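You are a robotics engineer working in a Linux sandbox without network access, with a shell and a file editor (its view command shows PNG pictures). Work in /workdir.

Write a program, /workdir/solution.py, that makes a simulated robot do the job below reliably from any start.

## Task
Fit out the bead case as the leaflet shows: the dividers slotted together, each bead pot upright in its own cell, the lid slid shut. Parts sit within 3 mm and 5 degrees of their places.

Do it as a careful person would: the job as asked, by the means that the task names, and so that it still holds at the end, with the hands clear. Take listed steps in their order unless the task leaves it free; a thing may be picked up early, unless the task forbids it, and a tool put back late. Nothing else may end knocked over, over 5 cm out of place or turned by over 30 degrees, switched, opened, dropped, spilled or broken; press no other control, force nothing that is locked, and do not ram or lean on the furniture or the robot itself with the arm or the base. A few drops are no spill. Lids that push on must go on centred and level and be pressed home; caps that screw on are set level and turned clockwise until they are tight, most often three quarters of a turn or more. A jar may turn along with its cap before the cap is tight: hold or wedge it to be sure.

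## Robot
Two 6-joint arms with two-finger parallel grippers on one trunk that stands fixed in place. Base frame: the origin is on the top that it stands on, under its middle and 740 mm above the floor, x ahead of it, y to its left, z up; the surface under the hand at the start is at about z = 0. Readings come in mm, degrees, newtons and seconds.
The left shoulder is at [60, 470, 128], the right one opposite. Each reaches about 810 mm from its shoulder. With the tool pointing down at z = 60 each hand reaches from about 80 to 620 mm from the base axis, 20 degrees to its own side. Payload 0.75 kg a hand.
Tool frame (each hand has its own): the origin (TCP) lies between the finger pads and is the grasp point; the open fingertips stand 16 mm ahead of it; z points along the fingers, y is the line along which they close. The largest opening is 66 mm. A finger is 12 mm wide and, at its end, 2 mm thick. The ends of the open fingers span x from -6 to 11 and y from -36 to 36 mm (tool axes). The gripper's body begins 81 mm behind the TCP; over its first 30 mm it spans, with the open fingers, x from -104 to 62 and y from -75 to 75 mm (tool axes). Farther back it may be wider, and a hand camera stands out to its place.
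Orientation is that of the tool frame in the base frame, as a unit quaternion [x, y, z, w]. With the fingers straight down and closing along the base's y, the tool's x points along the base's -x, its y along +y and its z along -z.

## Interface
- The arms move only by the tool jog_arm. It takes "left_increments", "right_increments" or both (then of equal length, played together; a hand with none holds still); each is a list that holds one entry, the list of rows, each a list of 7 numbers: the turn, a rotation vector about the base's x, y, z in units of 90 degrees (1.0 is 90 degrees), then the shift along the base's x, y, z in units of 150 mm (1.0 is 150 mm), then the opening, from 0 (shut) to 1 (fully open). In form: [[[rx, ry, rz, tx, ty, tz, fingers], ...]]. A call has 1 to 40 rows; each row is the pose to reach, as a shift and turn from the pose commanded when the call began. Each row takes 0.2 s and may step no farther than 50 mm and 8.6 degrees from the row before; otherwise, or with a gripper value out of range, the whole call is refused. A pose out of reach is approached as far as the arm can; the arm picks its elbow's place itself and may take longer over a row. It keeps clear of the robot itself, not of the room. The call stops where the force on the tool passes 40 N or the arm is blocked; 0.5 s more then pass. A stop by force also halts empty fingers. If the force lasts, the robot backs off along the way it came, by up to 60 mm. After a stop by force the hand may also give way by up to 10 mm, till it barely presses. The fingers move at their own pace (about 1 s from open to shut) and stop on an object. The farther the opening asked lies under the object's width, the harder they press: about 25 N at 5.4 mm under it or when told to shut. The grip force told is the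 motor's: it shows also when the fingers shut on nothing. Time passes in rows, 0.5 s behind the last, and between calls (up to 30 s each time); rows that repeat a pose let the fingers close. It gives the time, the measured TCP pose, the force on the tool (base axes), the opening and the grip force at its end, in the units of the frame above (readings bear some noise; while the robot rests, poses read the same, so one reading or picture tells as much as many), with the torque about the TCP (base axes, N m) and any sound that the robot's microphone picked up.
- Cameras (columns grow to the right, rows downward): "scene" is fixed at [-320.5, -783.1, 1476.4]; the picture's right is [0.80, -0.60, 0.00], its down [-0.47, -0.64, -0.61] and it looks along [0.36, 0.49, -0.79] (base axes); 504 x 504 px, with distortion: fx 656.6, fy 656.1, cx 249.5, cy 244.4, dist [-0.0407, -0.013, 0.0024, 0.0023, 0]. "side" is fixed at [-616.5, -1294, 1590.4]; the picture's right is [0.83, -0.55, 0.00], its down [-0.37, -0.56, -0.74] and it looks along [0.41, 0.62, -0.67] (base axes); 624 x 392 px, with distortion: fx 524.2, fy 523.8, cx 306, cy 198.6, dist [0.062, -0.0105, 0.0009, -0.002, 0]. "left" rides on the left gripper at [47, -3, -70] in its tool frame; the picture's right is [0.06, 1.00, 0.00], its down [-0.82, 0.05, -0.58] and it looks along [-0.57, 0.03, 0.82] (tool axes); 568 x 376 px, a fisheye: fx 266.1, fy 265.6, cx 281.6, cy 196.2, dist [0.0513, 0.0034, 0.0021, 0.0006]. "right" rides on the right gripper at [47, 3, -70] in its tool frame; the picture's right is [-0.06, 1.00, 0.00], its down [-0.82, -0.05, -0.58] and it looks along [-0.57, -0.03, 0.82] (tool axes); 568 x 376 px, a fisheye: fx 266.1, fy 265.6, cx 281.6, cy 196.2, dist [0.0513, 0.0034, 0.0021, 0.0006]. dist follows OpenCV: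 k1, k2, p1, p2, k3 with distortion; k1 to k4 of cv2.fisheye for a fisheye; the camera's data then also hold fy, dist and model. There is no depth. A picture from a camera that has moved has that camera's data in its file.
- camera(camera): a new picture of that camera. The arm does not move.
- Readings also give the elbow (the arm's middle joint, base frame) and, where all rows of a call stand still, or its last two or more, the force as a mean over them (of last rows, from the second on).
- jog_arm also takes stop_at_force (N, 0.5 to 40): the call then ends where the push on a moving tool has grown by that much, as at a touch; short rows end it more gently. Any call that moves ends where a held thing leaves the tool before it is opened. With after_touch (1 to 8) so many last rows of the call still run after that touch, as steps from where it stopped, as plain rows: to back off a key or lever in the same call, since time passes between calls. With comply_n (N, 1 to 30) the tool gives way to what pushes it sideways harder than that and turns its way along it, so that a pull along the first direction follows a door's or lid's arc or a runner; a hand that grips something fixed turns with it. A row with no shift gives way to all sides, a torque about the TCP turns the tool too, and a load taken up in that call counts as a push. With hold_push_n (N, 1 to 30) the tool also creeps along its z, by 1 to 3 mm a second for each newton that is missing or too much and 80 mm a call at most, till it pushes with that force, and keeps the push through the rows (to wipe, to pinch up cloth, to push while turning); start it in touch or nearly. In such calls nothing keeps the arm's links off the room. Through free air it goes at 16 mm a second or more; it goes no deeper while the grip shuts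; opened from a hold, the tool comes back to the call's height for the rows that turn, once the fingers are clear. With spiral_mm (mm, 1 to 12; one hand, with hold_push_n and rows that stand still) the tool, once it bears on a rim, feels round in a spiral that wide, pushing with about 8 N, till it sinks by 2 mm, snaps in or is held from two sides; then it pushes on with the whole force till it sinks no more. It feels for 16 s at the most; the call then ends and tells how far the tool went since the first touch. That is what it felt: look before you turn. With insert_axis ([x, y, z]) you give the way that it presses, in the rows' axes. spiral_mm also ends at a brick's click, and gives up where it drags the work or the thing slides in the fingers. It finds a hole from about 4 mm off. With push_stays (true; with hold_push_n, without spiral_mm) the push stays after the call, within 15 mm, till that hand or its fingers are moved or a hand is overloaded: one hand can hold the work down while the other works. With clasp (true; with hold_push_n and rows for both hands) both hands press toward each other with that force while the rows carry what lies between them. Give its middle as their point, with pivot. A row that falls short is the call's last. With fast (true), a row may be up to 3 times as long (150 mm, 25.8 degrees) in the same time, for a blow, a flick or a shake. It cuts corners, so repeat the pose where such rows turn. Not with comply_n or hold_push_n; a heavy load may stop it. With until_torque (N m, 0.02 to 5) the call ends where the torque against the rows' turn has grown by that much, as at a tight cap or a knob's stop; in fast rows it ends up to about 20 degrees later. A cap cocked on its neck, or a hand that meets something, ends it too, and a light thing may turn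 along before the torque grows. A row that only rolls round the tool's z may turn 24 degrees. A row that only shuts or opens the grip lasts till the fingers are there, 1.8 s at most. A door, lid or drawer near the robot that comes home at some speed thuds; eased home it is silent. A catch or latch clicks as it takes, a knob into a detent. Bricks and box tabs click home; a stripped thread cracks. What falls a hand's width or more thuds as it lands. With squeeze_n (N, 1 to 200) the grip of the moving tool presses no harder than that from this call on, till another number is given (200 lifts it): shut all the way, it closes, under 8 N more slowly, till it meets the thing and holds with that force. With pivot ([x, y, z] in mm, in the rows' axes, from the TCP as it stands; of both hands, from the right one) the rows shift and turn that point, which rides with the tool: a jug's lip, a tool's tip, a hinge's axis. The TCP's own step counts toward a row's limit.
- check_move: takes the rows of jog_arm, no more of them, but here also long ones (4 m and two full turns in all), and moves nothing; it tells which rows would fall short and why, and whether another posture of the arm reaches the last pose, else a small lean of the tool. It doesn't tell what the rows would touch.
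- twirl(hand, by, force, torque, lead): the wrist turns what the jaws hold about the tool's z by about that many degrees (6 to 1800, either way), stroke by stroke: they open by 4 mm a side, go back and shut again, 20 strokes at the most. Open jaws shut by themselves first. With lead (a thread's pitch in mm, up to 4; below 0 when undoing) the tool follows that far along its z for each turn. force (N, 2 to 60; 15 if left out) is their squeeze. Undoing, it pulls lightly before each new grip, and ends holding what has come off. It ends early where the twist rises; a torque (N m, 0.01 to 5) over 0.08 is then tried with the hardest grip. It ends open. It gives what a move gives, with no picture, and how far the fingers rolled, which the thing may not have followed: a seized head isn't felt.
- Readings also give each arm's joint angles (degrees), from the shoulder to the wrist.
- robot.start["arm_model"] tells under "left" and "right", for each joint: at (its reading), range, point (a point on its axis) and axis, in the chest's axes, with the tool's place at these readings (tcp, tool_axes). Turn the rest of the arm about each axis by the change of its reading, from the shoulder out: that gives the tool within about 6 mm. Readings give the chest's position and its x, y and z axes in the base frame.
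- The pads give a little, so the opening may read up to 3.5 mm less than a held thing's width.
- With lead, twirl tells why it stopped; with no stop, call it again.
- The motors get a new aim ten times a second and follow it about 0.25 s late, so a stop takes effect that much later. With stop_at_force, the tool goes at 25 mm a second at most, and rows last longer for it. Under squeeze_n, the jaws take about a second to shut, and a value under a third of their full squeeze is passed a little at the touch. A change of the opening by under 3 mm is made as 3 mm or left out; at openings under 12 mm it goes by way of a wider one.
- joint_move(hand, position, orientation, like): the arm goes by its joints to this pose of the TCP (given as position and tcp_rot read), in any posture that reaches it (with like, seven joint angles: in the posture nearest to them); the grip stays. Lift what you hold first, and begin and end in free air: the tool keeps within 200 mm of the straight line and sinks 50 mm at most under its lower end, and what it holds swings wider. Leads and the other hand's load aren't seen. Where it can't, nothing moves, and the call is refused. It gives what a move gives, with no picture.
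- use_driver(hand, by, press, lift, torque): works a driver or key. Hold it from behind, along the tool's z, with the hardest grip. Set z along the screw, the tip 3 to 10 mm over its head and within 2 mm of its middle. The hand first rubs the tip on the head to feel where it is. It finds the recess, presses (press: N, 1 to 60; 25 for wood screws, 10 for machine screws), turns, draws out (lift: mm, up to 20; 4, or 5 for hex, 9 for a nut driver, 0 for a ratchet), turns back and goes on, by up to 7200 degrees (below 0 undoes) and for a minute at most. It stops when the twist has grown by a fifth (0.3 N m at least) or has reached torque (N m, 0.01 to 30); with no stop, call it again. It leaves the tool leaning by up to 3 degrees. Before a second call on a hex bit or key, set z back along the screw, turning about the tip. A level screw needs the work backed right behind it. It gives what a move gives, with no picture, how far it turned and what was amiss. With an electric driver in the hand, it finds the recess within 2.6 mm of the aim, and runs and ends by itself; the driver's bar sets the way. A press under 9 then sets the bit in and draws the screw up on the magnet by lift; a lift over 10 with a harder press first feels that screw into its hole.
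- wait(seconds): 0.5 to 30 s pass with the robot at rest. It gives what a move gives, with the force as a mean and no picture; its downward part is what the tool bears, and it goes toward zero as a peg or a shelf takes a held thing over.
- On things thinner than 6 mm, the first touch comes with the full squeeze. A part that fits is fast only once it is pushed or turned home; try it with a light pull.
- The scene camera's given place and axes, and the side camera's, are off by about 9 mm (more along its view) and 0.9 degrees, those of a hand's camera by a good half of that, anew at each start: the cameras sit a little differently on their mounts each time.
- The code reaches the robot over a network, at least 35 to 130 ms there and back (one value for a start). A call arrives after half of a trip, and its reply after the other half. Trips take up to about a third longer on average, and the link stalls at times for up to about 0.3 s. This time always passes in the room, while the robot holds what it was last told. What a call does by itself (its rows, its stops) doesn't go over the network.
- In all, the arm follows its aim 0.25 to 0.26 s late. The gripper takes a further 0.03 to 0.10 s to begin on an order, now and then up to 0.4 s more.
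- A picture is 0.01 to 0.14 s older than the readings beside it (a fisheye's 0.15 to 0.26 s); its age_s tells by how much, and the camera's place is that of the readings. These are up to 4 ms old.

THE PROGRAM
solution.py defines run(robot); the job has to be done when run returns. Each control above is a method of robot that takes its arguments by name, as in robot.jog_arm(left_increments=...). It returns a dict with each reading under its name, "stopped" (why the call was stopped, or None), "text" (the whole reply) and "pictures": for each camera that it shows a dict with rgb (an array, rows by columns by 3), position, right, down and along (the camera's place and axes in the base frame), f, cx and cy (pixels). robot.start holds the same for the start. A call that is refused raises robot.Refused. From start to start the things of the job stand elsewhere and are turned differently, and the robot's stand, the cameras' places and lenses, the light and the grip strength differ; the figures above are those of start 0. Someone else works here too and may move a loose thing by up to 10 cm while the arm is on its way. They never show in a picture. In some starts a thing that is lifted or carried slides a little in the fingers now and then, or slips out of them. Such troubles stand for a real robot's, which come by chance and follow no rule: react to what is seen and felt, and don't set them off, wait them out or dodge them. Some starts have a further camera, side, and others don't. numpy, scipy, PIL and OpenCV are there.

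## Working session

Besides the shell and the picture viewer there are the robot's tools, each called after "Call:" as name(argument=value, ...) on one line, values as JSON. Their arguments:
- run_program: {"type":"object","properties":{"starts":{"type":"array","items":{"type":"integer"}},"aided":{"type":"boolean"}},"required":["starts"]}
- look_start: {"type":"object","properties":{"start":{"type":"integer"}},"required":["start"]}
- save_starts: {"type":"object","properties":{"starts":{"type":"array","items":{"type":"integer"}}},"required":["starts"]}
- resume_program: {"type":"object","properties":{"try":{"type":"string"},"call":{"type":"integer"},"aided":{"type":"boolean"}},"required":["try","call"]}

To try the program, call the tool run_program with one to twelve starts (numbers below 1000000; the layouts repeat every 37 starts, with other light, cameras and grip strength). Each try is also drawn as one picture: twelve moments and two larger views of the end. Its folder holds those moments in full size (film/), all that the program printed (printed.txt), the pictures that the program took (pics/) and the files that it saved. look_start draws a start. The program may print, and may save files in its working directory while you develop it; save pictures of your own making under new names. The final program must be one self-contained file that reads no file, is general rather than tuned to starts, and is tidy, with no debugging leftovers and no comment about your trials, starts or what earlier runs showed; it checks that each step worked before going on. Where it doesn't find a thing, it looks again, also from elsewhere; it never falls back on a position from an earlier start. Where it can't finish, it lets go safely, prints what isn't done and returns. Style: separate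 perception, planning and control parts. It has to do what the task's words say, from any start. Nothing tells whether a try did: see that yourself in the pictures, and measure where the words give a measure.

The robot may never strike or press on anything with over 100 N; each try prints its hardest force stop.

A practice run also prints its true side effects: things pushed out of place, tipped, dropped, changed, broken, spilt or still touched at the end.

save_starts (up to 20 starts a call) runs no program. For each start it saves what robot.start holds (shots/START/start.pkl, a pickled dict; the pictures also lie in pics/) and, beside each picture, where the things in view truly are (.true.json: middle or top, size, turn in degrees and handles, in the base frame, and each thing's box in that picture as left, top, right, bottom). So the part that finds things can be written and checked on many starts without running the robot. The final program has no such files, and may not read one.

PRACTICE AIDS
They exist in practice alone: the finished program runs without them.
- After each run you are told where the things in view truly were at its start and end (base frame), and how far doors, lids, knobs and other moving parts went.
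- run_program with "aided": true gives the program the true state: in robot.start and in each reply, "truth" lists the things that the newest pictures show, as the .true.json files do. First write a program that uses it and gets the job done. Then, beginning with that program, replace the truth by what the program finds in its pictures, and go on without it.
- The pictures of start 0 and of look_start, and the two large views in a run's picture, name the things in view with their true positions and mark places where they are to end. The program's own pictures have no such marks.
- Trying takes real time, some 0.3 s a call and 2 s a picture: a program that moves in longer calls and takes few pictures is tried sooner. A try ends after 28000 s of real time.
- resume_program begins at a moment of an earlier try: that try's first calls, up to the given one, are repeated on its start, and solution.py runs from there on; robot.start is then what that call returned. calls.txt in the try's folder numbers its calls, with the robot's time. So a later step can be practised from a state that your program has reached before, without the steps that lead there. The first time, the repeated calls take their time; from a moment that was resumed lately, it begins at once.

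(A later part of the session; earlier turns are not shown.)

```bash
cd /workdir && cat src/00_head.py src/10_geometry.py src/20_arm.py src/30_parts.py
```

```text
"""Fit out the bead case: slot the dividers in, set the nine pots, slide the lid shut.

Parts of this file: geometry, models, perception, planning, control, the job.
Lengths are in mm and angles in degrees. Poses are 4 x 4 matrices in a world frame
that is level with the table and lies close to the robot's base frame.
"""
import copy
import functools
import heapq
import itertools
import math
from dataclasses import dataclass

import cv2
import numpy as np
from scipy.spatial import cKDTree
from scipy.spatial.transform import Rotation
# ======================================================================================
# Geometry
# ======================================================================================


class Trouble(Exception):
    """A step did not go as planned."""


def shift(x=0.0, y=0.0, z=0.0):
    pose = np.eye(4)
    pose[:3, 3] = x, y, z
    return pose


def twist(v):
    """The pose for a rotation vector v[:3] and a shift v[3:]."""
    pose = shift(*v[3:])
    pose[:3, :3] = cv2.Rodrigues(np.radians(np.array(v[:3], float)))[0]
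    return pose


def untwist(pose):
    r = pose[:3, :3]
    sine = np.array([r[2, 1] - r[1, 2], r[0, 2] - r[2, 0], r[1, 0] - r[0, 1]]) / 2
    size, cosine = math.sqrt(sine @ sine), (r.trace() - 1) / 2
    if cosine < -0.9:
        return np.r_[Rotation.from_matrix(r).as_rotvec(degrees=True), pose[:3, 3]]
    scale = math.atan2(size, cosine) / size if size > 1e-9 else 1.0
    return np.concatenate([np.degrees(sine * scale), pose[:3, 3]])


def turn(x=0.0, y=0.0, z=0.0):
    return twist((x, y, z, 0, 0, 0))


def inverse(pose):
    result = np.eye(4)
    result[:3, :3] = pose[:3, :3].T
    result[:3, 3] = -pose[:3, :3].T @ pose[:3, 3]
    return result


def apply(pose, points):
    return np.asarray(points, float) @ pose[:3, :3].T + pose[:3, 3]


def unit(v):
    return v / (np.linalg.norm(v, axis=-1, keepdims=True) + 1e-12)


def between(a, b, share):
    """The pose that lies a share of the straight way from a to b."""
    return a @ twist(untwist(inverse(a) @ b) * share)


def apart(a, b):
    """Distance and angle between two poses."""
    v = untwist(inverse(a) @ b)
    return float(np.linalg.norm(v[3:])), float(np.linalg.norm(v[:3]))


def heading(pose):
    return math.degrees(math.atan2(pose[1, 0], pose[0, 0]))


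def lean(pose):
    """The angle between a pose's z axis and the vertical."""
    return math.degrees(math.acos(np.clip(pose[2, 2], -1, 1)))


def downward(yaw=0.0, pitch=0.0, roll=0.0):
    """A tool that points down; at yaw 0 it closes along y and its camera looks along +x."""
    return turn(z=yaw) @ turn(y=180 + pitch) @ turn(x=roll)
# ======================================================================================
# Models: the arm
# ======================================================================================

JOINTS = [0, 1, 3, 4, 5, 6]
UPPER_ARM = (59.55, 300.0)
FOREARM = 300.0
WRIST_TO_TCP = 199.75
FULL_GAP = 66.0


def about_y(angle):
    c, s = math.cos(angle), math.sin(angle)
    return np.array([[c, 0, s], [0, 1, 0], [-s, 0, c]])


def about_z(angle):
    c, s = math.cos(angle), math.sin(angle)
    return np.array([[c, -s, 0], [s, c, 0], [0, 0, 1]])


class Arm:
    """Nominal kinematics of one arm, in the base frame."""

    def __init__(self, side, start):
        self.side, model = side, start["arm_model"][side]
        self.shoulder = np.add(model["point"][1], start["chest position"])
        self.limits = np.array(model["range"])[JOINTS]
        self.sign = math.copysign(1, model["axis"][0][2])

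    def links(self, q):
        """Elbow, wrist, the forearm's rotation and the tool's pose."""
        a = np.radians(q)
        upper = about_z(self.sign * a[0]) @ about_y(a[1])
        fore = upper @ about_y(a[2])
        elbow = self.shoulder + upper @ (UPPER_ARM[0], 0, UPPER_ARM[1])
        wrist = elbow + FOREARM * fore[:, 2]
        tool = np.eye(4)
        tool[:3, :3] = fore @ about_z(self.sign * a[3]) @ about_y(a[4]) @ about_z(self.sign * a[5])
        tool[:3, 3] = wrist + WRIST_TO_TCP * tool[:3, 2]
        return elbow, wrist, fore, tool

    def forward(self, q):
        return self.links(q)[3]

    def joints(self, reply):
        """The joint angles of a reply, refined by its finer reading of the tool's position."""
        q = np.array(reply[self.side + "_joint angles"])[JOINTS]
        here = self.forward(q)[:3, 3]
        slopes = np.array([self.forward(q + d)[:3, 3] - here for d in np.eye(6) * 0.01]).T / 0.01
        return q + slopes.T @ np.linalg.solve(slopes @ slopes.T + 4 * np.eye(3), reply[self.side + "_position"] - here)

    def solve(self, tool):
        """Joint angles with the elbow up and the wrist unflipped; None if out of reach."""
        x, y, z = tool[:3, 3] - WRIST_TO_TCP * tool[:3, 2] - self.shoulder
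        upper, kink = math.hypot(*UPPER_ARM), math.atan2(*UPPER_ARM)
        cosine = (x * x + y * y + z * z - upper ** 2 - FOREARM ** 2) / (2 * upper * FOREARM)
        if abs(cosine) >= 1:
            return None
        bend, swing = math.acos(cosine), math.atan2(y, x)
        lift = (math.atan2(math.hypot(x, y), z) - kink
                - math.atan2(FOREARM * math.sin(bend), upper + FOREARM * cosine))
        m = (about_z(swing) @ about_y(lift + bend + kink)).T @ tool[:3, :3]
        return np.degrees([self.sign * swing, lift, bend + kink,
                           self.sign * math.atan2(m[1, 2], m[0, 2]),
                           math.acos(np.clip(m[2, 2], -1, 1)),
                           self.sign * math.atan2(m[2, 1], -m[2, 0])])

    def loads(self, q):
        """Rough moments of the arm's own weight about its joints, in N m."""
        elbow, wrist, fore, tool = self.links(q)
        hand = wrist + 90 * tool[:3, 2]
        out = about_z(math.radians(self.sign * q[0]))[:, 0]
        bend_axis = (fore @ about_z(math.radians(self.sign * q[3])))[:, 1]
        at_wrist = np.array([wrist[1] - hand[1], hand[0] - wrist[0], 0]) * 9
        at_elbow = (9 * (hand - elbow) + 4 * (wrist - elbow)) @ out
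        at_shoulder = at_elbow + 21 * (elbow - self.shoulder) @ out
        return np.array([0, at_shoulder, at_elbow, self.sign * at_wrist @ fore[:, 2],
                         at_wrist @ bend_axis, 0]) / 1000
# ======================================================================================
# Models: the parts, each in its own frame with z up
# ======================================================================================

TIP = np.array([2.6, 0.0, 15.7])
HAND_BODY = [(-45, 24, -75, 75, -125, -81), (24, 62, -24, 24, -111, -58), (-108, -45, -28, 28, -150, -100),
             (-28, 28, -42, 42, -215, -125)]


def loop(corners):
    return list(zip(corners, corners[1:] + corners[:1]))


def frame(x0, x1, y0, y1, z):
    return loop([(x0, y0, z), (x1, y0, z), (x1, y1, z), (x0, y1, z)])


def outline(x0, x1, y0, y1, z0, z1):
    posts = [((x, y, z0), (x, y, z1)) for x in (x0, x1) for y in (y0, y1)]
    return frame(x0, x1, y0, y1, z0) + frame(x0, x1, y0, y1, z1) + posts


def lattice(xs, ys, zs):
    return np.array(list(itertools.product(xs, ys, zs)), float)


def circle(count):
    angles = np.arange(count) * 2 * math.pi / count
    return np.c_[np.cos(angles), np.sin(angles), 0 * angles]


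def hidden(points, eye, boxes, skin=0.3):
    """Which points lie behind one of the boxes (x0, x1, y0, y1, z0, z1), seen from eye."""
    if not len(boxes):
        return np.zeros(len(points), bool)
    rays = points - eye
    rays = np.where(np.abs(rays) < 1e-6, 1e-6, rays)[:, None]
    a, b = (boxes[:, 0::2] + skin - eye) / rays, (boxes[:, 1::2] - skin - eye) / rays
    enter, leave = np.minimum(a, b).max(2), np.maximum(a, b).min(2)
    return ((enter < leave) & (leave > 0) & (enter < 0.999)).any(1)


class Solid:
    """Opaque and clear boxes; their corners are rounded about the z axis."""

    def __init__(self, boxes, rounding=0.0, clear=()):
        self.boxes = np.array(boxes, float).reshape(-1, 6)
        self.solid, self.rounding = np.array([*boxes, *clear], float).reshape(-1, 6), rounding
        low, high = self.solid[:, 0::2].min(0, initial=0), self.solid[:, 1::2].max(0, initial=0)
        self.middle, self.radius = (low + high) / 2, np.linalg.norm(high - low) / 2
        self.slim = high[0] - low[0] < 10

    def hides(self, points, eye, margin):
        return hidden(points, eye, self.boxes, -margin)


def post(radius, low, high):
    return Solid([(-radius, radius, -radius, radius, low, high)], radius)


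class Solids:
    """Placed solids, ready for measuring distances to them."""

    def __init__(self, placed):
        prisms = [(inverse(pose @ shift(*(box[0::2] + box[1::2]) / 2))[:3], (box[1::2] - box[0::2]) / 2, solid.rounding)
                  for pose, solid in placed for box in solid.solid]
        self.frames, self.halves, self.roundings = map(np.array, zip(*prisms))

    def distances(self, points, which=slice(None)):
        frames, roundings = self.frames[which], self.roundings[which, None]
        beyond = np.abs(frames[:, :, :3] @ points.T + frames[:, :, 3:]) - self.halves[which, :, None]
        x, y, z = beyond[:, 0] + roundings, beyond[:, 1] + roundings, beyond[:, 2]
        flat = np.hypot(np.maximum(x, 0), np.maximum(y, 0)) + np.minimum(np.maximum(x, y), 0) - roundings
        return np.hypot(np.maximum(flat, 0), np.maximum(z, 0)) + np.minimum(np.maximum(flat, z), 0)

    def gap(self, points, most=60.0):
        """The least distance of the points to a solid; below zero inside one."""
        middle = points.mean(0)
        near = self.distances(middle[None])[:, 0] < most + np.linalg.norm(points - middle, axis=1).max()
        return float(self.distances(points, near).min(initial=most))


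class Shape(Solid):
    """A solid with straight edges to look for, and points inside and around it."""

    def __init__(self, edges, boxes, inside=(), around=(), step=3.0, clear=()):
        super().__init__(boxes, clear=clear)
        self.inside, self.around = np.reshape(inside, (-1, 3)), np.reshape(around, (-1, 3))
        points, tangents, groups = [], [], []
        for group, (a, b) in enumerate(np.reshape(edges, (-1, 2, 3))):
            count = max(1, round(np.linalg.norm(b - a) / step))
            points += [a + (b - a) * (k + 0.5) / count for k in range(count)]
            tangents += [unit(b - a)] * count
            groups += [group] * count
        self.points, self.tangents, self.groups = map(np.array, (points, tangents, groups))
        self.skin, self.least = self.points[::4], max(20, len(points) // 16)

    def contour(self, eye):
        seen = ~hidden(self.points, eye, self.boxes)
        return self.points[seen], self.tangents[seen], self.groups[seen]

    @staticmethod
    def painted(points):
        return np.ones(len(points), bool)


class PotShape(Solid):
    """A round pot with a slightly wider cap; the origin is its middle, z points to the cap."""
    HALF, CAP, BODY, NECK = 19.6, 17.45, 16.5, 10.2

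    def __init__(self):
        super().__init__([(-18, 18, -18, 18, -20, 20)], 18.0)
        self.inside = lattice((-8, 0, 8), (-8, 0, 8), (0, 10))
        self.around, self.least = 38 * circle(16), 24
        self.skin = np.concatenate([18 * circle(12) + (0, 0, z) for z in (-20, 0, 20)])

    def contour(self, eye):
        out = circle(48)
        along, up = np.cross((0, 0, 1), out), np.array([0.0, 0.0, 1.0])
        points, tangents, groups = [], [], []
        rims = ((self.CAP, self.HALF, eye[2] > self.HALF), (self.CAP, self.NECK, False),
                (self.BODY, -self.HALF, eye[2] < -self.HALF))
        for k, (radius, z, face_shows) in enumerate(rims):
            seen = (out @ eye > radius) | face_shows
            points += list(out[seen] * radius + up * z)
            tangents += list(along[seen])
            groups += list(4 * k + np.flatnonzero(seen) // 12)
        distance, bearing = math.hypot(*eye[:2]), math.atan2(eye[1], eye[0])
        walls = ((self.CAP, self.NECK, self.HALF), (self.BODY, -self.HALF, self.NECK))
        for k, ((radius, low, high), side) in enumerate(itertools.product(walls, (-1, 1))):
            if distance > 1.5 * radius:
                a = bearing + side * math.acos(radius / distance)
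                heights = np.arange(low + 1.5, high, 2.5)
                points += [(radius * math.cos(a), radius * math.sin(a), z) for z in heights]
                tangents += [up] * len(heights)
                groups += [12 + k] * len(heights)
        points, tangents, groups = map(np.array, (points, tangents, groups))
        seen = ~self.pierces(points, eye, self.CAP - 0.2, self.NECK + 0.2, self.HALF - 0.2)
        return points[seen], tangents[seen], groups[seen]

    def painted(self, points):
        """Only the cap has the pot's colour; the body is clear."""
        return points[:, 2] >= self.NECK

    def hides(self, points, eye, margin):
        return (self.pierces(points, eye, self.CAP + margin, self.NECK - margin, self.HALF + margin)
                | self.pierces(points, eye, self.BODY + margin, -self.HALF - margin, self.NECK))

    @staticmethod
    def pierces(points, eye, radius, low, high):
        rays = points - eye
        rise = np.where(np.abs(rays[:, 2]) < 1e-6, 1e-6, rays[:, 2])
        a, b = (low - eye[2]) / rise, (high - eye[2]) / rise
        enter, leave = np.maximum(np.minimum(a, b), 0), np.minimum(np.maximum(a, b), 0.999)
        nearest = np.clip(-rays[:, :2] @ eye[:2] / ((rays[:, :2] ** 2).sum(1) + 1e-9), enter, leave)
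        return (enter < leave) & (np.linalg.norm(eye[:2] + nearest[:, None] * rays[:, :2], axis=1) < radius)


def case_shape(x_out=84.0, y_out=96.0, x_in=76.0, y_in=88.0, top=58.0, sill=48.0, lip=52.8, floor=5.2):
    """The origin is the middle of the underside; the lid enters over the sill at -y."""
    edges = [((x_out, -y_out, top), (x_out, y_out, top)), ((x_out, y_out, top), (-x_out, y_out, top)),
             ((-x_out, y_out, top), (-x_out, -y_out, top)), ((x_in, y_in, top), (-x_in, y_in, top))]
    edges += [((-x_in, y, sill), (x_in, y, sill)) for y in (-y_out, -y_in)]
    edges += frame(-x_out, x_out, -y_out, y_out, 0) + frame(-x_in, x_in, -y_in, y_in, floor)
    boxes = [(-x_out, x_out, -y_out, y_out, 0, floor), (-x_out, x_out, y_in, y_out, 0, top),
             (-x_out, x_out, -y_out, -y_in, 0, sill)]
    for s in (-1, 1):
        edges += [((s * x_in, 10 - y_out, z), (s * x_in, y_in, z)) for z in (top, lip, sill)]
        edges += [((s * x_out, y, 0), (s * x_out, y, top)) for y in (-y_out, y_out)]
        wall, cheek = sorted((s * x_in, s * x_out)), sorted((s * (x_in + 4), s * x_out))
        boxes += [(*wall, -y_out, y_out, 0, sill), (*cheek, -y_out, y_out, 0, top),
                  (*wall, 3 - y_out, y_out, lip, top)]
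    span = np.linspace(-1, 1, 7)
    inside = [*lattice((-80, 80), span * 90, (55,)), *lattice(span * 78, (-92,), (45,)),
              *lattice(span * 78, (92,), (55,)), *lattice((-50, 0, 50), (-60, 0, 60), (6,))]
    return Shape(edges, boxes, inside, step=4.0)


def divider_shape(length, notches=(), thick=2.0, high=14.0, notch=4.5):
    """A strip along y about its middle; notches are where its upper edge is cut."""
    half = length / 2
    stops = [-half, *[y + s * notch for y in notches for s in (-1, 1)], half]
    edges = [((-thick, y, high), (thick, y, high)) for y in (-half, half)]
    for x in (-thick, thick):
        edges += [((x, a, high), (x, b, high)) for a, b in zip(stops[::2], stops[1::2])]
        edges += [((x, y, 2 - high), (x, y, high)) for y in (-half, half)]
        edges += [((x, 2 - half, -high), (x, half - 2, -high))]
    inside = lattice((0,), np.linspace(3 - half, half - 3, 14), (4, 12))
    around = [*lattice((0,), (-half - 12, -half - 6, half + 6, half + 12), (12,)),
              *lattice((-14, 14), (-half / 2, half / 2), (12,))]
    return Shape(edges, [(-thick, thick, -half, half, -high, high)], inside, around, step=2.5)


def lid_shape(wide=79.4, long=92.0, thick=3.2, reach=27.0, back=-81.6, front=-68.4, top=22.3):
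    """The origin is the middle of the underside; the handle is at the -y end."""
    handle = (-reach, reach, back, front, thick, top)
    inside = lattice(np.linspace(-22, 22, 7), (back + 3, front - 3), (top - 2,))
    around = [*lattice((-38, -33, 33, 38), (-75,), (top - 2,)), *lattice((-20, 0, 20), (-100, -45), (top - 2,))]
    return Shape(outline(*handle) + frame(-wide, wide, -long, long, thick), [handle], inside, around, 2.5,
                 [(-wide, wide, -long, long, 0, thick)])


def board_shape(wide=160.0, long=400.0, rim=5.0):
    """The origin is the middle of the top."""
    edges = frame(rim - wide, wide - rim, rim - long, long - rim, 0)
    xs, ys = np.linspace(-140, 140, 6), np.linspace(-380, 380, 14)
    inside = [*lattice((-148, 148), ys, (0,)), *lattice(xs, (-388, 388), (0,))]
    around = [*lattice((-170, 170), ys, (0,)), *lattice(xs, (-410, 410), (0,))]
    return Shape(edges, [(rim - wide, wide - rim, rim - long, long - rim, -0.7, 0)], inside, around, step=8.0)


def fingers_shape(gap):
    """The sharp edges of both fingers, in the tool's frame."""
    edges = []
    for s in (-1, 1):
        near, far = (7.6, s * gap / 2, 15.7), (-2.4, s * gap / 2, 15.7)
        edges += [(near, far), (far, (-27.8, s * (gap / 2 + 7.07), -54.0)),
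                  ((7.6, s * (gap / 2 + 1.4), 15.7), (13.4, s * (gap / 2 + 15.1), -14.1))]
    return Shape(edges, [], step=1.5)


def hand_solid(gap):
    """The fingers, the gripper's body and its camera, in the tool's frame."""
    boxes = list(HAND_BODY)
    for s in (-1, 1):
        for low, high, thick, x0, x1 in ((6, 16, 6, -6, 9.5), (-8, 6, 12.5, -11, 12.5),
                                         (-26, -8, 21, -18, 17), (-81, -26, 48, -38, 20)):
            boxes.append((x0, x1, *sorted((s * gap / 2, s * (gap / 2 + thick))), low, high))
    return Solid(boxes)


@functools.cache
def hand_skin(gap):
    """Points on the fingers and points on the gripper's body, in the tool's frame."""
    fingers = []
    for depth in (0, 3, 6, *range(8, 31, 2), 33, 37, 42, 48, 55, 63, 72, 84):
        inner, outer = 0.1 * depth, min(1.4 + 0.46 * depth + 0.6 * max(depth - 42, 0), 46)
        xs = np.linspace(-2.4 - 0.364 * depth, min(7.6 + 0.194 * depth, 20), 4)
        for across, y in ((xs, gap / 2 + outer), (xs[::3], gap / 2 + inner)):
            fingers += list(lattice(across, (-y, y), [TIP[2] - depth]))
    body = [lattice(*(np.linspace(a, b, round((b - a) / 24) + 1) for a, b in np.reshape(box, (3, 2)))) for box in HAND_BODY]
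    return np.array(fingers), np.concatenate(body)


def limb(a, b):
    """A pose at a whose z axis points to b."""
    along = unit(b - a)
    side = unit(np.cross((0.01, 0, 1), along))
    pose = shift(*a)
    pose[:3, :3] = np.c_[side, np.cross(along, side), along]
    return pose
```

```bash
cd /workdir && cat src/40_vision.py src/45_belief.py
```

```text
# ======================================================================================
# Perception: pictures and edges
# ======================================================================================

FINGER_OUTLINE = np.array([(-27.8, 7.1, -54), (-2.4, 0, 15.7), (7.6, 0, 15.7), (7.6, 1.4, 15.7),
                           (13.4, 15.1, -14.1), (17, 24, -26), (19, 45, -36), (0, 70, -50), (-40, 60, -80)])


class Colour:
    """A paint: its red-green and yellow-blue tint, its range of brightness, how pale it may look."""

    def __init__(self, red, yellow, dimmest=0, brightest=255, palest=1.0):
        self.tint, self.palest = np.array([red, yellow]), palest
        self.levels = math.log(dimmest + 10), math.log(brightest + 10)

    def distance(self, rgb, vivid=False):
        """How far colours are from this paint, in steps that can just be told apart."""
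        level = rgb.mean(-1) + 10
        red, yellow = tint_of(rgb)
        size = self.tint @ self.tint
        palest = 1.0 if vivid and size > 0.03 else self.palest
        share = np.clip((red * self.tint[0] + yellow * self.tint[1]) / (size + 1e-9), palest, 1.5)
        off = np.hypot(red - share * self.tint[0], yellow - share * self.tint[1])
        shade = np.log(level) - np.clip(np.log(level), *self.levels)
        return np.hypot(off / (0.016 + 0.1 * share * math.sqrt(size)), shade / 0.25)

    def likeness(self, rgb):
        return sum(0.5 / (1 + (self.distance(rgb, vivid) / 2) ** 4) for vivid in (False, True))


def tint_of(rgb):
    total = rgb.sum(-1) + 30
    return (rgb[..., 0] - rgb[..., 1]) / total, ((rgb[..., 0] + rgb[..., 1]) / 2 - rgb[..., 2]) / total


class Picture:
    """One picture of a hand camera with its fisheye lens."""

    def __init__(self, data, gains=1.0):
        self.rgb = cv2.GaussianBlur((data["rgb"] * gains).astype(np.float32), (0, 0), 0.6)
        self.focal, self.centre = np.array([data["f"], data["fy"]]), np.array([data["cx"], data["cy"]])
        self.lens = np.array(data["dist"], float)
        self.mask_fingers(None, 0)

    def project(self, points):
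        radius = np.hypot(points[..., 0], points[..., 1]) + 1e-9
        angle = np.arctan2(radius, points[..., 2])
        k, a = self.lens, angle * angle
        bent = angle * (1 + a * (k[0] + a * (k[1] + a * (k[2] + a * k[3]))))
        return points[..., :2] * (bent / radius)[..., None] * self.focal + self.centre

    def mask_fingers(self, tool, gap):
        """Notes for each pixel how far it is from the fingers and from the picture's rim."""
        rows, columns = self.rgb.shape[:2]
        free = np.zeros((rows, columns), np.uint8)
        cv2.circle(free, tuple(int(c) for c in self.centre), int(1.16 * self.focal[0]), 1, -1)
        free[[0, -1]], free[:, [0, -1]] = 0, 0
        for side in (-1, 1) if tool is not None else ():
            corners = (FINGER_OUTLINE + (0, gap / 2, 0)) * (1, side, 1)
            line = np.linspace(corners, np.roll(corners, -1, 0), 8, axis=1).reshape(-1, 3)
            cv2.fillPoly(free, [self.project(apply(tool, line)).round().astype(np.int32)], 0)
        self.room = cv2.distanceTransform(free, cv2.DIST_L2, 3)

    @staticmethod
    def sample(image, pixels):
        flat = pixels.reshape(-1, 2).astype(np.float32)
        count = len(flat)
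        flat = np.pad(flat, ((0, -count % 1024 + 1024 * (count == 0)), (0, 0))).reshape(-1, 1024, 2)
        values = cv2.remap(image, flat, None, cv2.INTER_LINEAR, borderMode=cv2.BORDER_CONSTANT)
        return values.reshape(-1, *image.shape[2:])[:count].reshape(pixels.shape[:-1] + image.shape[2:])

    def ridges(self, trace, colour, reach, most=5):
        """The likeliest colour steps along each normal: their offsets and strengths (0 to 1)."""
        steps = np.arange(-math.ceil(reach) - 2, math.ceil(reach) + 2.1, 0.5)
        line = trace.pixels[:, None] + steps[:, None] * trace.normals[:, None]
        beside = trace.normals[:, None, ::-1] * (1.3, -1.3)
        colours = sum(self.sample(self.rgb, line + k * beside) for k in (-1, 0, 1)) / 3
        change = colours[:, 4:-2] - colours[:, 2:-4]
        slope = np.linalg.norm(change - 0.4 * change.mean(2, keepdims=True), axis=2)
        before, here, after = slope[:, :-2], slope[:, 1:-1], slope[:, 2:]
        contrast = np.maximum(here - 1.0, 0) / (colours[:, 4:-4].mean(2) + 25)
        strength = contrast ** 2 / (contrast ** 2 + 0.045 ** 2) * (here >= before) * (here > after)
        strength *= self.sample(self.room, line[:, 4:-4]) > 2.0
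        far, faint = colour.distance(colours), colour.distance(colours, vivid=True)
        behind, ahead = trace.covered[:, :1], trace.covered[:, 1:]
        inner, outer = np.where(behind, far[:, :-8], far[:, 8:]), np.where(behind, far[:, 8:], far[:, :-8])
        fading = np.where(behind, 1, -1) * (faint[:, 8:] - faint[:, :-8])
        border = (0.15 + 0.85 / (1 + (inner / 3.5) ** 4)) * np.clip(0.15 + 0.45 * fading, 0.05, 1)
        within = 0.3 + 0.7 / (1 + (np.maximum(inner, outer) / 4) ** 4)
        strength *= np.where(behind != ahead, border, np.where(behind, within, 1.0))
        offsets = steps[4:-4] + np.clip((before - after) / (4 * (before - 2 * here + after) - 1e-6), -0.3, 0.3)
        best = np.argsort(-strength * (1 - 0.3 * (offsets / reach) ** 2), axis=1)[:, :most]
        return np.take_along_axis(offsets, best, 1), np.take_along_axis(strength, best, 1)


class Trace:
    """Where a shape's edges show in a picture, and how they move as its pose changes."""

    def __init__(self, picture, shape, pose, blocked):
        eye = inverse(pose)[:3, 3]
        points, tangents, groups = shape.contour(eye)
        in_view = apply(pose, points)
        pixels = picture.project(in_view)
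        keep = np.flatnonzero((in_view[:, 2] > 10) & (picture.sample(picture.room, pixels) > 3.0))
        keep = keep[~blocked(in_view[keep])]
        points, tangents, groups, in_view, pixels = (a[keep] for a in (points, tangents, groups, in_view, pixels))
        motion = np.stack([picture.project(in_view + 0.01 * axis) - pixels for axis in pose[:3, :3].T], 2) / 0.01
        course = np.einsum("nij,nj->ni", motion, tangents)
        normals = unit(course)[:, ::-1] * (1, -1)
        pull = np.einsum("ni,nij->nj", normals, motion)
        scale, speed = np.linalg.norm(pull, axis=1), np.linalg.norm(course, axis=1)
        aside = 1.8 * pull / scale[:, None] ** 2
        covered = np.stack([shape.hides(3 * (points + s * aside) - 2 * eye, eye, 0) for s in (-1, 1)], 1)
        covered &= shape.painted(points)[:, None]
        i, j = cKDTree(pixels).query_pairs(5.0, output_type="ndarray").T
        close = ((np.abs(((pixels[i] - pixels[j]) * normals[i]).sum(1)) < 2.2)
                 & (np.abs((normals[i] * normals[j]).sum(1)) > 0.97)
                 & (np.linalg.norm(np.cross(points[i] - points[j], tangents[i]), axis=1) > 1.5))
        crowded = np.isin(np.arange(len(points)), np.r_[i[close], j[close]])
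        border = covered[:, 0] != covered[:, 1]
        lesser = np.where(border[i] != border[j], np.where(border[i], j, i), np.maximum(i, j))
        keep = (speed > 0.25 * scale) & ~np.isin(np.arange(len(points)), lesser[close])
        self.pixels, self.normals, self.groups = pixels[keep], normals[keep], groups[keep]
        self.covered, self.blur = covered[keep], np.hypot(0.25 + 0.5 * crowded, 0.15 * scale)[keep]
        self.slopes = np.c_[np.radians(np.cross(points, pull)), pull][keep]
        self.share = (np.minimum(speed, 1.0) * np.where(border, 1.5, 0.6))[keep]

    def weights(self, trust):
        """The points of one edge err together, so a long edge counts for less than its sum."""
        return trust / (0.35 ** 2 + np.bincount(self.groups, trust)[self.groups] / 2 * self.blur ** 2)

    def weight(self, trust):
        return self.slopes.T @ (self.slopes * self.weights(trust)[:, None])


class Fit:
    """A pose found in a picture, with the weight of its evidence and how well the edges agree."""

    def __init__(self, pose, weight, pull, quality, count):
        self.pose, self.weight, self.pull, self.quality, self.count = pose, weight, pull, quality, count


def kinship(misses, strengths, width):
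    return strengths * np.exp(-0.5 * np.square(misses / width))


def settle(trace, offsets, strengths, mean, spread, starts, widths):
    """Pulls each start toward the ridges near it; gives the steps and their scores."""
    stiffness, steps = np.linalg.inv(spread), starts
    for width in widths:
        misses = offsets - (steps @ trace.slopes.T)[..., None]
        near = kinship(misses, strengths, width)
        total = near.sum(2) + 0.15
        weights = 0.3 * trace.share / width ** 2 / total
        normal = np.einsum("mn,ni,nj->mij", weights * near.sum(2), trace.slopes, trace.slopes, optimize=True)
        force = (weights * (near * misses).sum(2)) @ trace.slopes + (mean - steps) @ stiffness
        steps = steps + np.linalg.solve(normal + stiffness, force[..., None])[..., 0]
    near = kinship(offsets - (steps @ trace.slopes.T)[..., None], strengths, widths[-1]).max(2)
    strain = np.einsum("mi,ij,mj->m", steps - mean, stiffness, steps - mean)
    return steps, 0.4 * np.log(near + 0.15) @ trace.share - 0.5 * strain


def track(picture, shape, colour, expected, spread, blocked=lambda points: np.zeros(len(points), bool)):
    """Fits a shape whose pose in the camera is expected within the covariance spread."""
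    pose, step, random = expected, np.zeros(6), np.random.default_rng(0)
    for radius in (40.0, 8.0, 3.0, 0.5):
        pose = pose @ twist(step)
        trace = Trace(picture, shape, pose, blocked)
        count = len(trace.pixels)
        if count < 8:
            return None
        search = np.linalg.inv(np.linalg.inv(spread) + 6 * trace.slopes.T @ trace.slopes / (count * radius ** 2))
        doubt = np.percentile(np.sqrt(np.einsum("ni,ij,nj->n", trace.slopes, search, trace.slopes)), 85)
        if radius > 1 and doubt < radius / 5:
            step = np.zeros(6)
            continue
        offsets, strengths = picture.ridges(trace, colour, np.clip(3 * doubt, 3, 50))
        starts, width = np.zeros((1, 6)), max(0.8, doubt / 4)
        if doubt > 0.6:
            pool = random.standard_normal((1500, 6)) * random.uniform(0.3, 1.5, (1500, 1)) @ np.linalg.cholesky(search).T
            few = slice(None, None, 1 + count // 120)
            misses = (offsets[few] - (pool @ trace.slopes[few].T)[..., None]).astype(np.float32)
            scores = kinship(misses, strengths[few], width).max(2) @ trace.share[few]
            starts = np.r_[starts, pool[np.argsort(-scores)[:24]]]
        widths = np.geomspace(width, max(0.6, doubt / 15), 8)
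        steps, scores = settle(trace, offsets, strengths, untwist(inverse(pose) @ expected), spread, starts, widths)
        step = steps[np.argmax(scores)]
    misses = offsets - (trace.slopes @ step)[:, None]
    near = kinship(misses, strengths, 0.6)
    miss, trust = np.take_along_axis(misses, near.argmax(1)[:, None], 1)[:, 0], near.max(1)
    pull, quality = trace.slopes.T @ (trace.weights(trust) * miss), float(np.average(trust, weights=trace.share))
    return Fit(pose @ twist(step), trace.weight(trust), pull, quality, len(trust))
# ======================================================================================
# Perception: what is known of the arms and the things
# ======================================================================================

CAMERA_MOUNT = {"left": (-28.0, -26.4, 83.6, 47, -3, -70.2), "right": (-26.9, -28.55, 90.2, 47, 3, -70.6)}
ARM_DOUBT = {"offset": (2.5,) * 6, "flex": (0.01, 0.15, 0.8, 1.5, 2.0, 0.01), "base": (0.25,) * 3 + (3.0,) * 3,
             "mount": (0.6,) * 3 + (4.5, 4.5, 7.0), "slack": (0.06,) * 6}


class Belief:
    """One joint Gaussian over named blocks of six unknowns."""

    def __init__(self):
        self.mean, self.cov, self.blocks = np.zeros(0), np.zeros((0, 0)), {}

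    def reset(self, name, doubt):
        if name not in self.blocks:
            self.blocks[name] = np.arange(6) + len(self.mean)
            self.mean, self.cov = np.pad(self.mean, (0, 6)), np.pad(self.cov, (0, 6))
        self.fade(name, 0.0, doubt)

    def fade(self, name, keep, doubt):
        """Keeps a share of what is known of a block and adds new doubt."""
        i = self.blocks[name]
        self.mean[i] *= keep
        self.cov[i] *= keep
        self.cov[:, i] *= keep
        self.cov[i, i] += np.square(doubt)

    def widen(self, name, cov):
        self.cov[np.ix_(self.blocks[name], self.blocks[name])] += cov

    def save(self):
        return self.mean.copy(), self.cov.copy()

    def restore(self, saved):
        self.mean, self.cov = saved[0].copy(), saved[1].copy()

    def value(self, mean=None):
        mean = self.mean if mean is None else mean
        return lambda name: mean[self.blocks[name]]

    def linearise(self, pose_of, names, at):
        """The pose at a state, the state's entries that it depends on, and its slopes."""
        pose = pose_of(self.value(at))
        back, columns, slopes = inverse(pose), np.concatenate([self.blocks[n] for n in names]), []
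        for column in columns:
            nudged = at.copy()
            nudged[column] += 1e-3
            slopes.append(untwist(back @ pose_of(self.value(nudged))) / 1e-3)
        return pose, columns, np.array(slopes).T

    def predict(self, pose_of, names):
        pose, columns, slopes = self.linearise(pose_of, names, self.mean)
        return pose, slopes @ self.cov[np.ix_(columns, columns)] @ slopes.T + 1e-4 * np.eye(6)

    def absorb(self, pose_of, names, fit, around=None):
        """Takes in a fit; it is linearised at around, or else at its own outcome."""
        at = self.mean if around is None else around
        for _ in range(4):
            pose, columns, slopes = self.linearise(pose_of, names, at)
            cross = self.cov[:, columns] @ slopes.T
            miss = untwist(inverse(fit.pose) @ pose) + slopes @ (self.mean - at)[columns]
            gain = cross @ np.linalg.inv(np.eye(6) + fit.weight @ slopes @ cross[columns])
            mean = self.mean + gain @ (fit.pull - fit.weight @ miss)
            if around is not None or np.abs(mean - at).max() < 0.5:
                break
            at = mean
        cov = self.cov - gain @ fit.weight @ cross.T
        self.mean, self.cov = mean, (cov + cov.T) / 2


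class Wrist:
    """Where one arm's tool and camera truly are, given its joint readings."""

    def __init__(self, belief, side, arm):
        self.belief, self.side, self.arm, self.q, self.gap = belief, side, arm, None, FULL_GAP
        self.mount_guess = twist(CAMERA_MOUNT[side])
        self.names = [(side, part) for part in ("offset", "flex", "base", "slack")]
        self.forget()

    def forget(self):
        for part, doubt in ARM_DOUBT.items():
            self.belief.reset((self.side, part), doubt)

    def note(self, q, gap):
        """Takes new readings; the joints' play is partly new after a move."""
        if self.q is not None:
            keep = math.exp(-np.abs(q - self.q).max() / 20)
            doubt = np.multiply(ARM_DOUBT["slack"], math.sqrt(1 - keep ** 2))
            self.belief.fade((self.side, "slack"), keep, doubt)
        self.q, self.gap = q, gap

    def error(self, value, q):
        side = self.side
        return value((side, "offset")) + value((side, "flex")) * self.arm.loads(q) + value((side, "slack"))

    def base(self, value):
        return shift(*self.arm.shoulder) @ twist(value((self.side, "base"))) @ shift(*-self.arm.shoulder)

    def pose(self, value=None, q=None):
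        value, q = value or self.belief.value(), self.q if q is None else q
        return self.base(value) @ self.arm.forward(q + self.error(value, q))

    def mount(self, value=None):
        return self.mount_guess @ twist((value or self.belief.value())((self.side, "mount")))

    def camera(self, value=None, q=None):
        return self.pose(value, q) @ self.mount(value)

    def links(self, q):
        value = self.belief.value()
        return self.base(value), self.arm.links(q + self.error(value, q))

    def solids(self, q, gap):
        """The hand, the forearm and the upper arm as placed solids."""
        base, (elbow, wrist, _, tool) = self.links(q)
        return [(base @ tool, hand_solid(gap)), (base @ limb(elbow, wrist), post(36, -45, 325)),
                (base @ limb(self.arm.shoulder, elbow), post(45, -40, 330))]

    def readings(self, pose):
        """The joint readings at which the tool truly has this pose; None if out of reach."""
        value = self.belief.value()
        true = q = self.arm.solve(inverse(self.base(value)) @ pose)
        for _ in range(0 if true is None else 2):
            q = true - self.error(value, q)
        return q


class Thing:
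    """A part whose pose is known relative to its carrier: the room, a wrist or another thing."""

    def __init__(self, belief, name, shape, colour):
        self.belief, self.name, self.shape, self.colour = belief, name, shape, colour
        self.carrier, self.local, self.last_seen = None, None, None
        belief.reset(name, np.ones(6))

    @property
    def names(self):
        return [self.name] + (self.carrier.names if self.carrier else [])

    def put(self, pose, doubt, carrier=None):
        self.carrier = carrier
        self.local = inverse(carrier.pose()) @ pose if carrier else pose
        self.belief.reset(self.name, doubt)

    def lose(self):
        self.last_seen = self.pose()[:3, 3]
        self.carrier, self.local = None, None

    def loosen(self, doubt):
        """Adds doubt; for a held thing it is given in the axes of the fingertips."""
        slopes = np.eye(6)
        if isinstance(self.carrier, Wrist):
            tips = inverse(self.local) @ shift(*TIP)
            slopes = np.array([untwist(tips @ twist(step) @ inverse(tips)) for step in slopes]).T
        self.belief.widen(self.name, slopes @ np.diag(np.square(doubt)) @ slopes.T)

    def pose(self, value=None):
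        value = value or self.belief.value()
        pose = self.local @ twist(value(self.name))
        return self.carrier.pose(value) @ pose if self.carrier else pose
```

```bash
cd /workdir && cat src/50_world.py
```

```text
# ======================================================================================
# Perception: finding the things of the job
# ======================================================================================

SIDES = ("left", "right")
BOARD_TOP, CASE_FLOOR, DIVIDER_HIGH, LID_REST = 12.0, 5.2, 14.0, 8.0
WOOD_RGB = np.array([162.0, 138.0, 103.0])
WOOD, GREEN_MAT = Colour(0.062, 0.12, 25, 255, 0.75), Colour(-0.09, -0.016, 15, 100, 0.6)
PALE_WOOD, DARK_WOOD = Colour(0.02, 0.067, 60, 255, 0.8), Colour(0.07, 0.075, 0, 95, 0.5)
POT_COLOURS = {"red": Colour(0.38, 0.17, 20, 255, 0.45), "orange": Colour(0.235, 0.255, 30, 255, 0.5),
               "yellow": Colour(0.07, 0.32, 40, 255, 0.45), "green": Colour(-0.28, 0.08, 25, 255, 0.35),
               "teal": Colour(-0.26, -0.13, 30, 255, 0.38), "blue": Colour(-0.075, -0.31, 25, 255, 0.4),
               "purple": Colour(0.115, -0.22, 25, 255, 0.45), "pink": Colour(0.205, 0.015, 50, 255, 0.5),
               "white": Colour(-0.006, 0.002, 85, 255)}
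CASE_RIM = np.r_[lattice((-80, 80), np.linspace(-80, 80, 9), (58,)), lattice(np.linspace(-70, 70, 9), (92,), (58,))]


def level_doubt(across, about, up=0.1):
    """The doubt about a thing that stands on a level top."""
    return np.array([0.05, 0.05, about, across, across, up])


def lying_doubt(across, about):
    """The doubt about a pot on its side; its own x axis points down."""
    return np.array([about, 1.0, 0.1, 0.6, across, across])


def free_doubt(across, about):
    return np.array([about] * 3 + [across] * 3, float)


def is_pot(thing):
    return isinstance(thing.shape, PotShape)


class View:
    """A hand camera's picture together with the arms' readings at that moment."""

    def __init__(self, world, side, data):
        self.side, self.data, self.wrist = side, data, world.wrists[side]
        self.q, self.gap = self.wrist.q, self.wrist.gap
        self.other = world.wrists[world.other(side)]
        self.other_q, self.other_gap = self.other.q, self.other.gap
        self.develop(world.gains[side])

    def develop(self, gains):
        self.gains, self.picture = gains, Picture(self.data, gains)
        self.picture.mask_fingers(inverse(self.wrist.mount()), self.gap)

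    def camera(self, value=None):
        return self.wrist.camera(value, self.q)

    def locate(self, points, blocked=None):
        """The pixels of points in the room, and which of them show."""
        in_view = apply(inverse(self.camera()), points)
        pixels = self.picture.project(in_view)
        seen = (Picture.sample(self.picture.room, pixels) > 2) & (in_view[..., 2] > 20)
        if blocked:
            seen[seen] = ~blocked(in_view[seen])
        return pixels, seen

    def fullness(self, points):
        """Grows with the share of the points that show and with their nearness."""
        return self.locate(points)[1].mean() / math.dist(self.camera()[:3, 3], points.mean(0))


class Mosaic:
    """Several views laid over each other on level planes, within a region (x0, x1, y0, y1)."""

    def __init__(self, world, views, region, step):
        self.views, self.step, self.planes = views, step, {}
        self.xs, self.ys = np.arange(region[0], region[1], step), np.arange(region[2], region[3], step)
        self.screens = [world.screen(view, None) for view in views]

    def plane(self, z):
        """For each sighting of a grid point: the point's number, its colour and a weight."""
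        if z not in self.planes:
            points, sightings = lattice(self.xs, self.ys, [z]), []
            for view, blocked in zip(self.views, self.screens):
                pixels, seen = view.locate(points, blocked)
                distances = np.linalg.norm(points[seen] - view.camera()[:3, 3], axis=1)
                sightings.append((np.flatnonzero(seen), Picture.sample(view.picture.rgb, pixels[seen]),
                                  np.minimum(1, (300 / distances) ** 3)))
            self.planes[z] = [np.concatenate(column) for column in zip(*sightings)]
        return self.planes[z]

    def sweep(self, thing, height, yaws, most):
        """The level poses that best suit a thing's colour, the best first."""
        inside, around, size = thing.shape.inside, thing.shape.around, (len(self.xs), len(self.ys))
        points = np.r_[inside, around]
        shares = np.r_[np.full(len(inside), 1 / len(inside)), np.full(len(around), -0.7 / max(len(around), 1))]
        rim = math.ceil(np.hypot(*points[:, :2].T).max() / self.step) + 1
        scores = np.zeros((len(yaws), *size))
        for z in np.unique(points[:, 2]):
            numbers, colours, weights = self.plane(height + z)
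            total = np.bincount(numbers, weights * (thing.colour.likeness(colours) - 0.2), math.prod(size))
            layer = np.pad((total / (0.3 + np.bincount(numbers, weights, math.prod(size)))).reshape(size), rim)
            chosen = points[:, 2] == z
            for k, yaw in enumerate(yaws):
                cells = np.rint(apply(turn(z=yaw), points[chosen])[:, :2] / self.step).astype(int) + rim
                for (i, j), share in zip(cells, shares[chosen]):
                    scores[k] += share * layer[i:i + size[0], j:j + size[1]]
        poses, apart_by = [], np.clip(np.ptp(inside, axis=0)[:2] * 0.7, 22, 60) * (0.6 if thing.shape.slim else 1, 1)
        while len(poses) < most and scores.max() > 0.08:
            k, i, j = np.unravel_index(np.argmax(scores), scores.shape)
            poses.append(shift(self.xs[i], self.ys[j], height) @ turn(z=yaws[k]))
            offsets = apply(inverse(poses[-1]), lattice(self.xs, self.ys, [0]))[:, :2] / apart_by
            scores[:, np.linalg.norm(offsets, axis=1).reshape(size) < 1] = -1
        return poses


class World:
    """Everything that the program knows of the room, learnt from the hand cameras."""

    def __init__(self, arms):
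        self.belief = Belief()
        self.wrists = {side: Wrist(self.belief, side, arms[side]) for side in SIDES}
        self.gains, self.casts = {side: np.ones(3) for side in SIDES}, {side: [] for side in SIDES}
        thing = functools.partial(Thing, self.belief)
        self.case, self.board = thing("case", case_shape(), WOOD), thing("board", board_shape(), GREEN_MAT)
        self.lid = thing("lid", lid_shape(), DARK_WOOD)
        self.long = [thing(f"long divider {k}", divider_shape(174.6, (-30, 30)), PALE_WOOD) for k in (1, 2)]
        self.short = [thing(f"short divider {k}", divider_shape(150.4), DARK_WOOD) for k in (1, 2)]
        self.pots = [thing(f"{name} pot", PotShape(), colour) for name, colour in POT_COLOURS.items()]
        self.parts = [*self.long, *self.short, self.lid, *self.pots]

    @staticmethod
    def other(side):
        return SIDES[side == "left"]

    def note(self, reply):
        for side, wrist in self.wrists.items():
            wrist.note(wrist.arm.joints(reply), reply[side + "_finger_gap"])

    def placed(self, *without):
        """The loose things whose places are known, as placed solids."""
        return [(thing.pose(), thing.shape) for thing in (self.case, *self.parts)
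                if thing.local is not None and thing not in without]

    def screen(self, view, thing):
        """A test for points, in the camera's frame, that the other arm or another thing hides."""
        back = inverse(view.camera())
        placed = [(back @ pose, solid) for pose, solid in self.placed(thing) + view.other.solids(view.other_q, view.other_gap)]
        placed = [(inverse(pose), apply(pose, solid.middle), solid) for pose, solid in placed]

        def blocked(points):
            result, rays = np.zeros(len(points), bool), unit(points)
            for relation, middle, solid in placed:
                near = np.flatnonzero(middle @ middle - np.maximum(rays @ middle, 0) ** 2 < solid.radius ** 2)
                if len(near):
                    result[near] |= solid.hides(apply(relation, points[near]), relation[:3, 3], 0.4)
            return result
        return blocked

    @staticmethod
    def relation(view, thing):
        """A thing's pose in a camera as a function of the unknowns, and the blocks it uses."""
        names = list(dict.fromkeys([*view.wrist.names, (view.side, "mount"), *thing.names]))
        return (lambda value: inverse(view.camera(value)) @ thing.pose(value)), names

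    def see(self, view, thing, enough):
        """Fits a thing near where it is expected, and learns from a good fit. None if it does not show."""
        if not view.locate(apply(thing.pose(), thing.shape.skin))[1].any():
            return None
        pose_of, names = self.relation(view, thing)
        expected, spread = self.belief.predict(pose_of, names)
        fit = track(view.picture, thing.shape, thing.colour, expected, 1.5 * spread, self.screen(view, thing))
        if fit is None or fit.count < thing.shape.least:
            return None
        if fit.quality >= enough:
            self.belief.absorb(pose_of, names, fit)
        return fit

    def follow(self, views, thing, roams, enough):
        """Fits a thing that may have moved by one of the roams, preferring the first ones.

        Gives the quality of the fit, or None if no view shows the thing."""
        before, outcomes, counts = self.belief.save(), [], []
        for rank, roam in enumerate(roams):
            thing.loosen(roam)
            fits = [fit for view in views if (fit := self.see(view, thing, enough - 0.05))]
            if fits:
                counts.append(sum(fit.count for fit in fits))
                quality = sum(fit.quality * fit.count for fit in fits) / max(counts[-1], 0.8 * counts[0])
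                outcomes.append((quality - 0.07 * rank, quality, self.belief.save()))
            self.belief.restore(before)
            if not outcomes or max(outcome[0] for outcome in outcomes) > 0.72 - 0.14 * rank:
                break
        _, quality, after = max(outcomes, key=lambda outcome: outcome[0], default=(0, None, before))
        if outcomes and quality >= enough:
            self.belief.restore(after)
        return quality

    def vagueness(self, view, thing):
        """How far off, in mm, a thing's outline might be after a fit in this view."""
        trace = Trace(view.picture, thing.shape, inverse(view.camera()) @ thing.pose(), self.screen(view, thing))
        lever = np.r_[[math.radians(thing.shape.radius)] * 3, 1, 1, 1]
        weight = trace.weight(np.minimum(trace.share, 1)) / np.outer(lever, lever) + np.eye(6) / 9
        return math.sqrt(np.linalg.inv(weight).trace())

    def see_fingers(self, view):
        """Learns how the camera sits on the hand from the fingers in its picture."""
        pose_of, names = (lambda value: inverse(view.wrist.mount(value))), [(view.side, "mount")]
        fit = track(Picture(view.data), fingers_shape(view.gap), WOOD, *self.belief.predict(pose_of, names))
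        if fit is None or fit.quality < 0.5:
            return False
        self.belief.absorb(pose_of, names, fit)
        view.develop(view.gains)
        return True

    def balance(self, view):
        """Learns a camera's colour cast from the case's rim."""
        pixels, seen = view.locate(apply(self.case.pose(), CASE_RIM))
        colours = Picture.sample(view.picture.rgb, pixels[seen]) / view.gains
        if len(colours) > 8 and np.median(colours, 0).max() < 240:
            gains = WOOD_RGB / np.median(colours, 0)
            self.casts[view.side].append(gains / gains.mean())
            self.gains[view.side] = np.median(self.casts[view.side], 0)

    def recalibrate(self, views):
        """Fits all views anew and learns the arms' errors again, linearised at what is known now."""
        facts, now = [], self.belief.value()
        for view in views:
            view.develop(self.gains[view.side])
            pose_of, names = (lambda value, wrist=view.wrist: inverse(wrist.mount(value))), [(view.side, "mount")]
            if view.gap > 60 and sum(fact[2] == names for fact in facts) < 3:
                fit = track(Picture(view.data), fingers_shape(view.gap), WOOD, pose_of(now), np.eye(6))
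                facts.append((view, pose_of, names, fit))
            for thing, doubt in ((self.case, free_doubt(3.5, 0.85)), (self.board, free_doubt(1.7, 0.4))):
                pose_of, names = self.relation(view, thing)
                fit = track(view.picture, thing.shape, thing.colour, pose_of(now), np.diag(doubt ** 2), self.screen(view, thing))
                facts.append((view, pose_of, names, fit))
        readings = [(wrist, wrist.q, wrist.gap) for wrist in self.wrists.values()]
        for _ in range(2):
            around = self.belief.mean.copy()
            for wrist in self.wrists.values():
                wrist.forget()
            for thing in (self.case, self.board):
                self.belief.reset(thing.name, level_doubt(30, 10))
            for view, pose_of, names, fit in facts:
                view.wrist.note(view.q, view.gap)
                if fit is not None and fit.quality > 0.58 and fit.count > 60:
                    self.belief.absorb(pose_of, names, fit, around)
            for wrist, q, gap in readings:
                wrist.note(q, gap)

    def adopt(self, thing, guesses, views, enough=0.5, good=1.0, looks=3):
        """Tries guesses (pose, doubt) in the fullest views and keeps the best; gives its quality."""
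        before = self.belief.save()
        best, best_quality = (thing.local, thing.carrier, before), 0.0
        for pose, doubt in guesses:
            self.belief.restore(before)
            thing.put(pose, doubt)
            points, seen = apply(pose, thing.shape.skin), {}
            for view in sorted(views, key=lambda view: -view.fullness(points)):
                if fit := self.see(view, thing, 0.35):
                    seen[view] = fit.quality
                if len(seen) == looks or max(seen.values(), default=1) < (0.25, 0.4)[len(seen) > 1]:
                    break
            quality = np.mean(list(seen.values())) - 0.05 / len(seen) if seen else 0.0
            if quality > max(best_quality, enough) and self.plausible(thing, seen):
                best, best_quality = (thing.local, None, self.belief.save()), quality
                if quality >= good:
                    break
        thing.local, thing.carrier, after = best
        self.belief.restore(after)
        return best_quality

    def plausible(self, thing, views):
        """A part lies within no other, and a pot has its own colour."""
        if thing not in self.parts:
            return True
        if Solids(self.placed(thing)).gap(apply(thing.pose(), thing.shape.inside)) < (4 if thing.shape.slim else 1):
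            return False
        paints = [paint for view in views if (paint := self.paint(view, thing)) is not None] if is_pot(thing) else []
        return not paints or min(self.pots, key=lambda pot: pot.colour.distance(np.array(paints)).mean()) is thing

    def paint(self, view, pot):
        """The colour that a pot shows; None if it is mostly hidden."""
        pixels, seen = view.locate(apply(pot.pose(), pot.shape.inside), self.screen(view, pot))
        return np.median(Picture.sample(view.picture.rgb, pixels[seen]), 0) if seen.mean() > 0.8 else None

    def cap_evidence(self, view, pot):
        """Above zero if the end that is taken for the cap has the neck line and no beads."""
        eye = apply(inverse(pot.pose()), view.camera()[:3, 3])
        angles = math.atan2(eye[1], eye[0]) + np.linspace(-0.8, 0.8, 25)
        heights = np.arange(6.0, 17.1, 0.5)
        marks = []
        for end in (1, -1):
            points = np.array([[(17 * math.cos(a), 17 * math.sin(a), end * z) for z in heights] for a in angles])
            pixels, seen = view.locate(apply(pot.pose(), points))
            if not seen.all():
                return 0.0
            change = np.diff(np.log(Picture.sample(view.picture.rgb, pixels) + 10), axis=1)
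            common = change.mean(0)
            marks.append(np.abs(common[heights[1:] < 13]).mean() - np.abs(change - common)[:, heights[1:] > 12].mean())
        return 100 * (marks[0] - marks[1])

    def ground(self, point):
        """The height of what lies under a point: the case's floor, the board or the table."""
        for thing, half, height in ((self.case, (76, 88), BOARD_TOP + CASE_FLOOR), (self.board, (160, 400), BOARD_TOP)):
            if (np.abs(apply(inverse(thing.pose()), point)[:2]) < half).all():
                return height
        return 0.0

    def pot_guesses(self, point, across=5.0):
        """A pot near a point may stand or lie."""
        place = shift(point[0], point[1], self.ground(point))
        lying = [(place @ shift(z=17.7) @ turn(z=yaw) @ turn(y=90), lying_doubt(across, 18)) for yaw in range(0, 360, 45)]
        return [(place @ shift(z=20), level_doubt(across, 0.1, 0.4)), *lying]

    def find(self, things, views, region):
        """Looks through views for things whose places are not known."""
        mosaic = Mosaic(self, views, region, 3.5)
        yaws = heading(self.board.pose()) + np.arange(-12, 13, 4)
        for thing in things:
            if is_pot(thing):
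                guesses = [guess for pose in mosaic.sweep(thing, 24, [0], 3) for guess in self.pot_guesses(pose[:3, 3])]
            else:
                height = BOARD_TOP + (LID_REST if thing is self.lid else DIVIDER_HIGH)
                guesses = [(pose, level_doubt(4, 2.5)) for pose in mosaic.sweep(thing, height, yaws, 8)]
            self.adopt(thing, guesses, views, enough=0.38, good=0.52)
```

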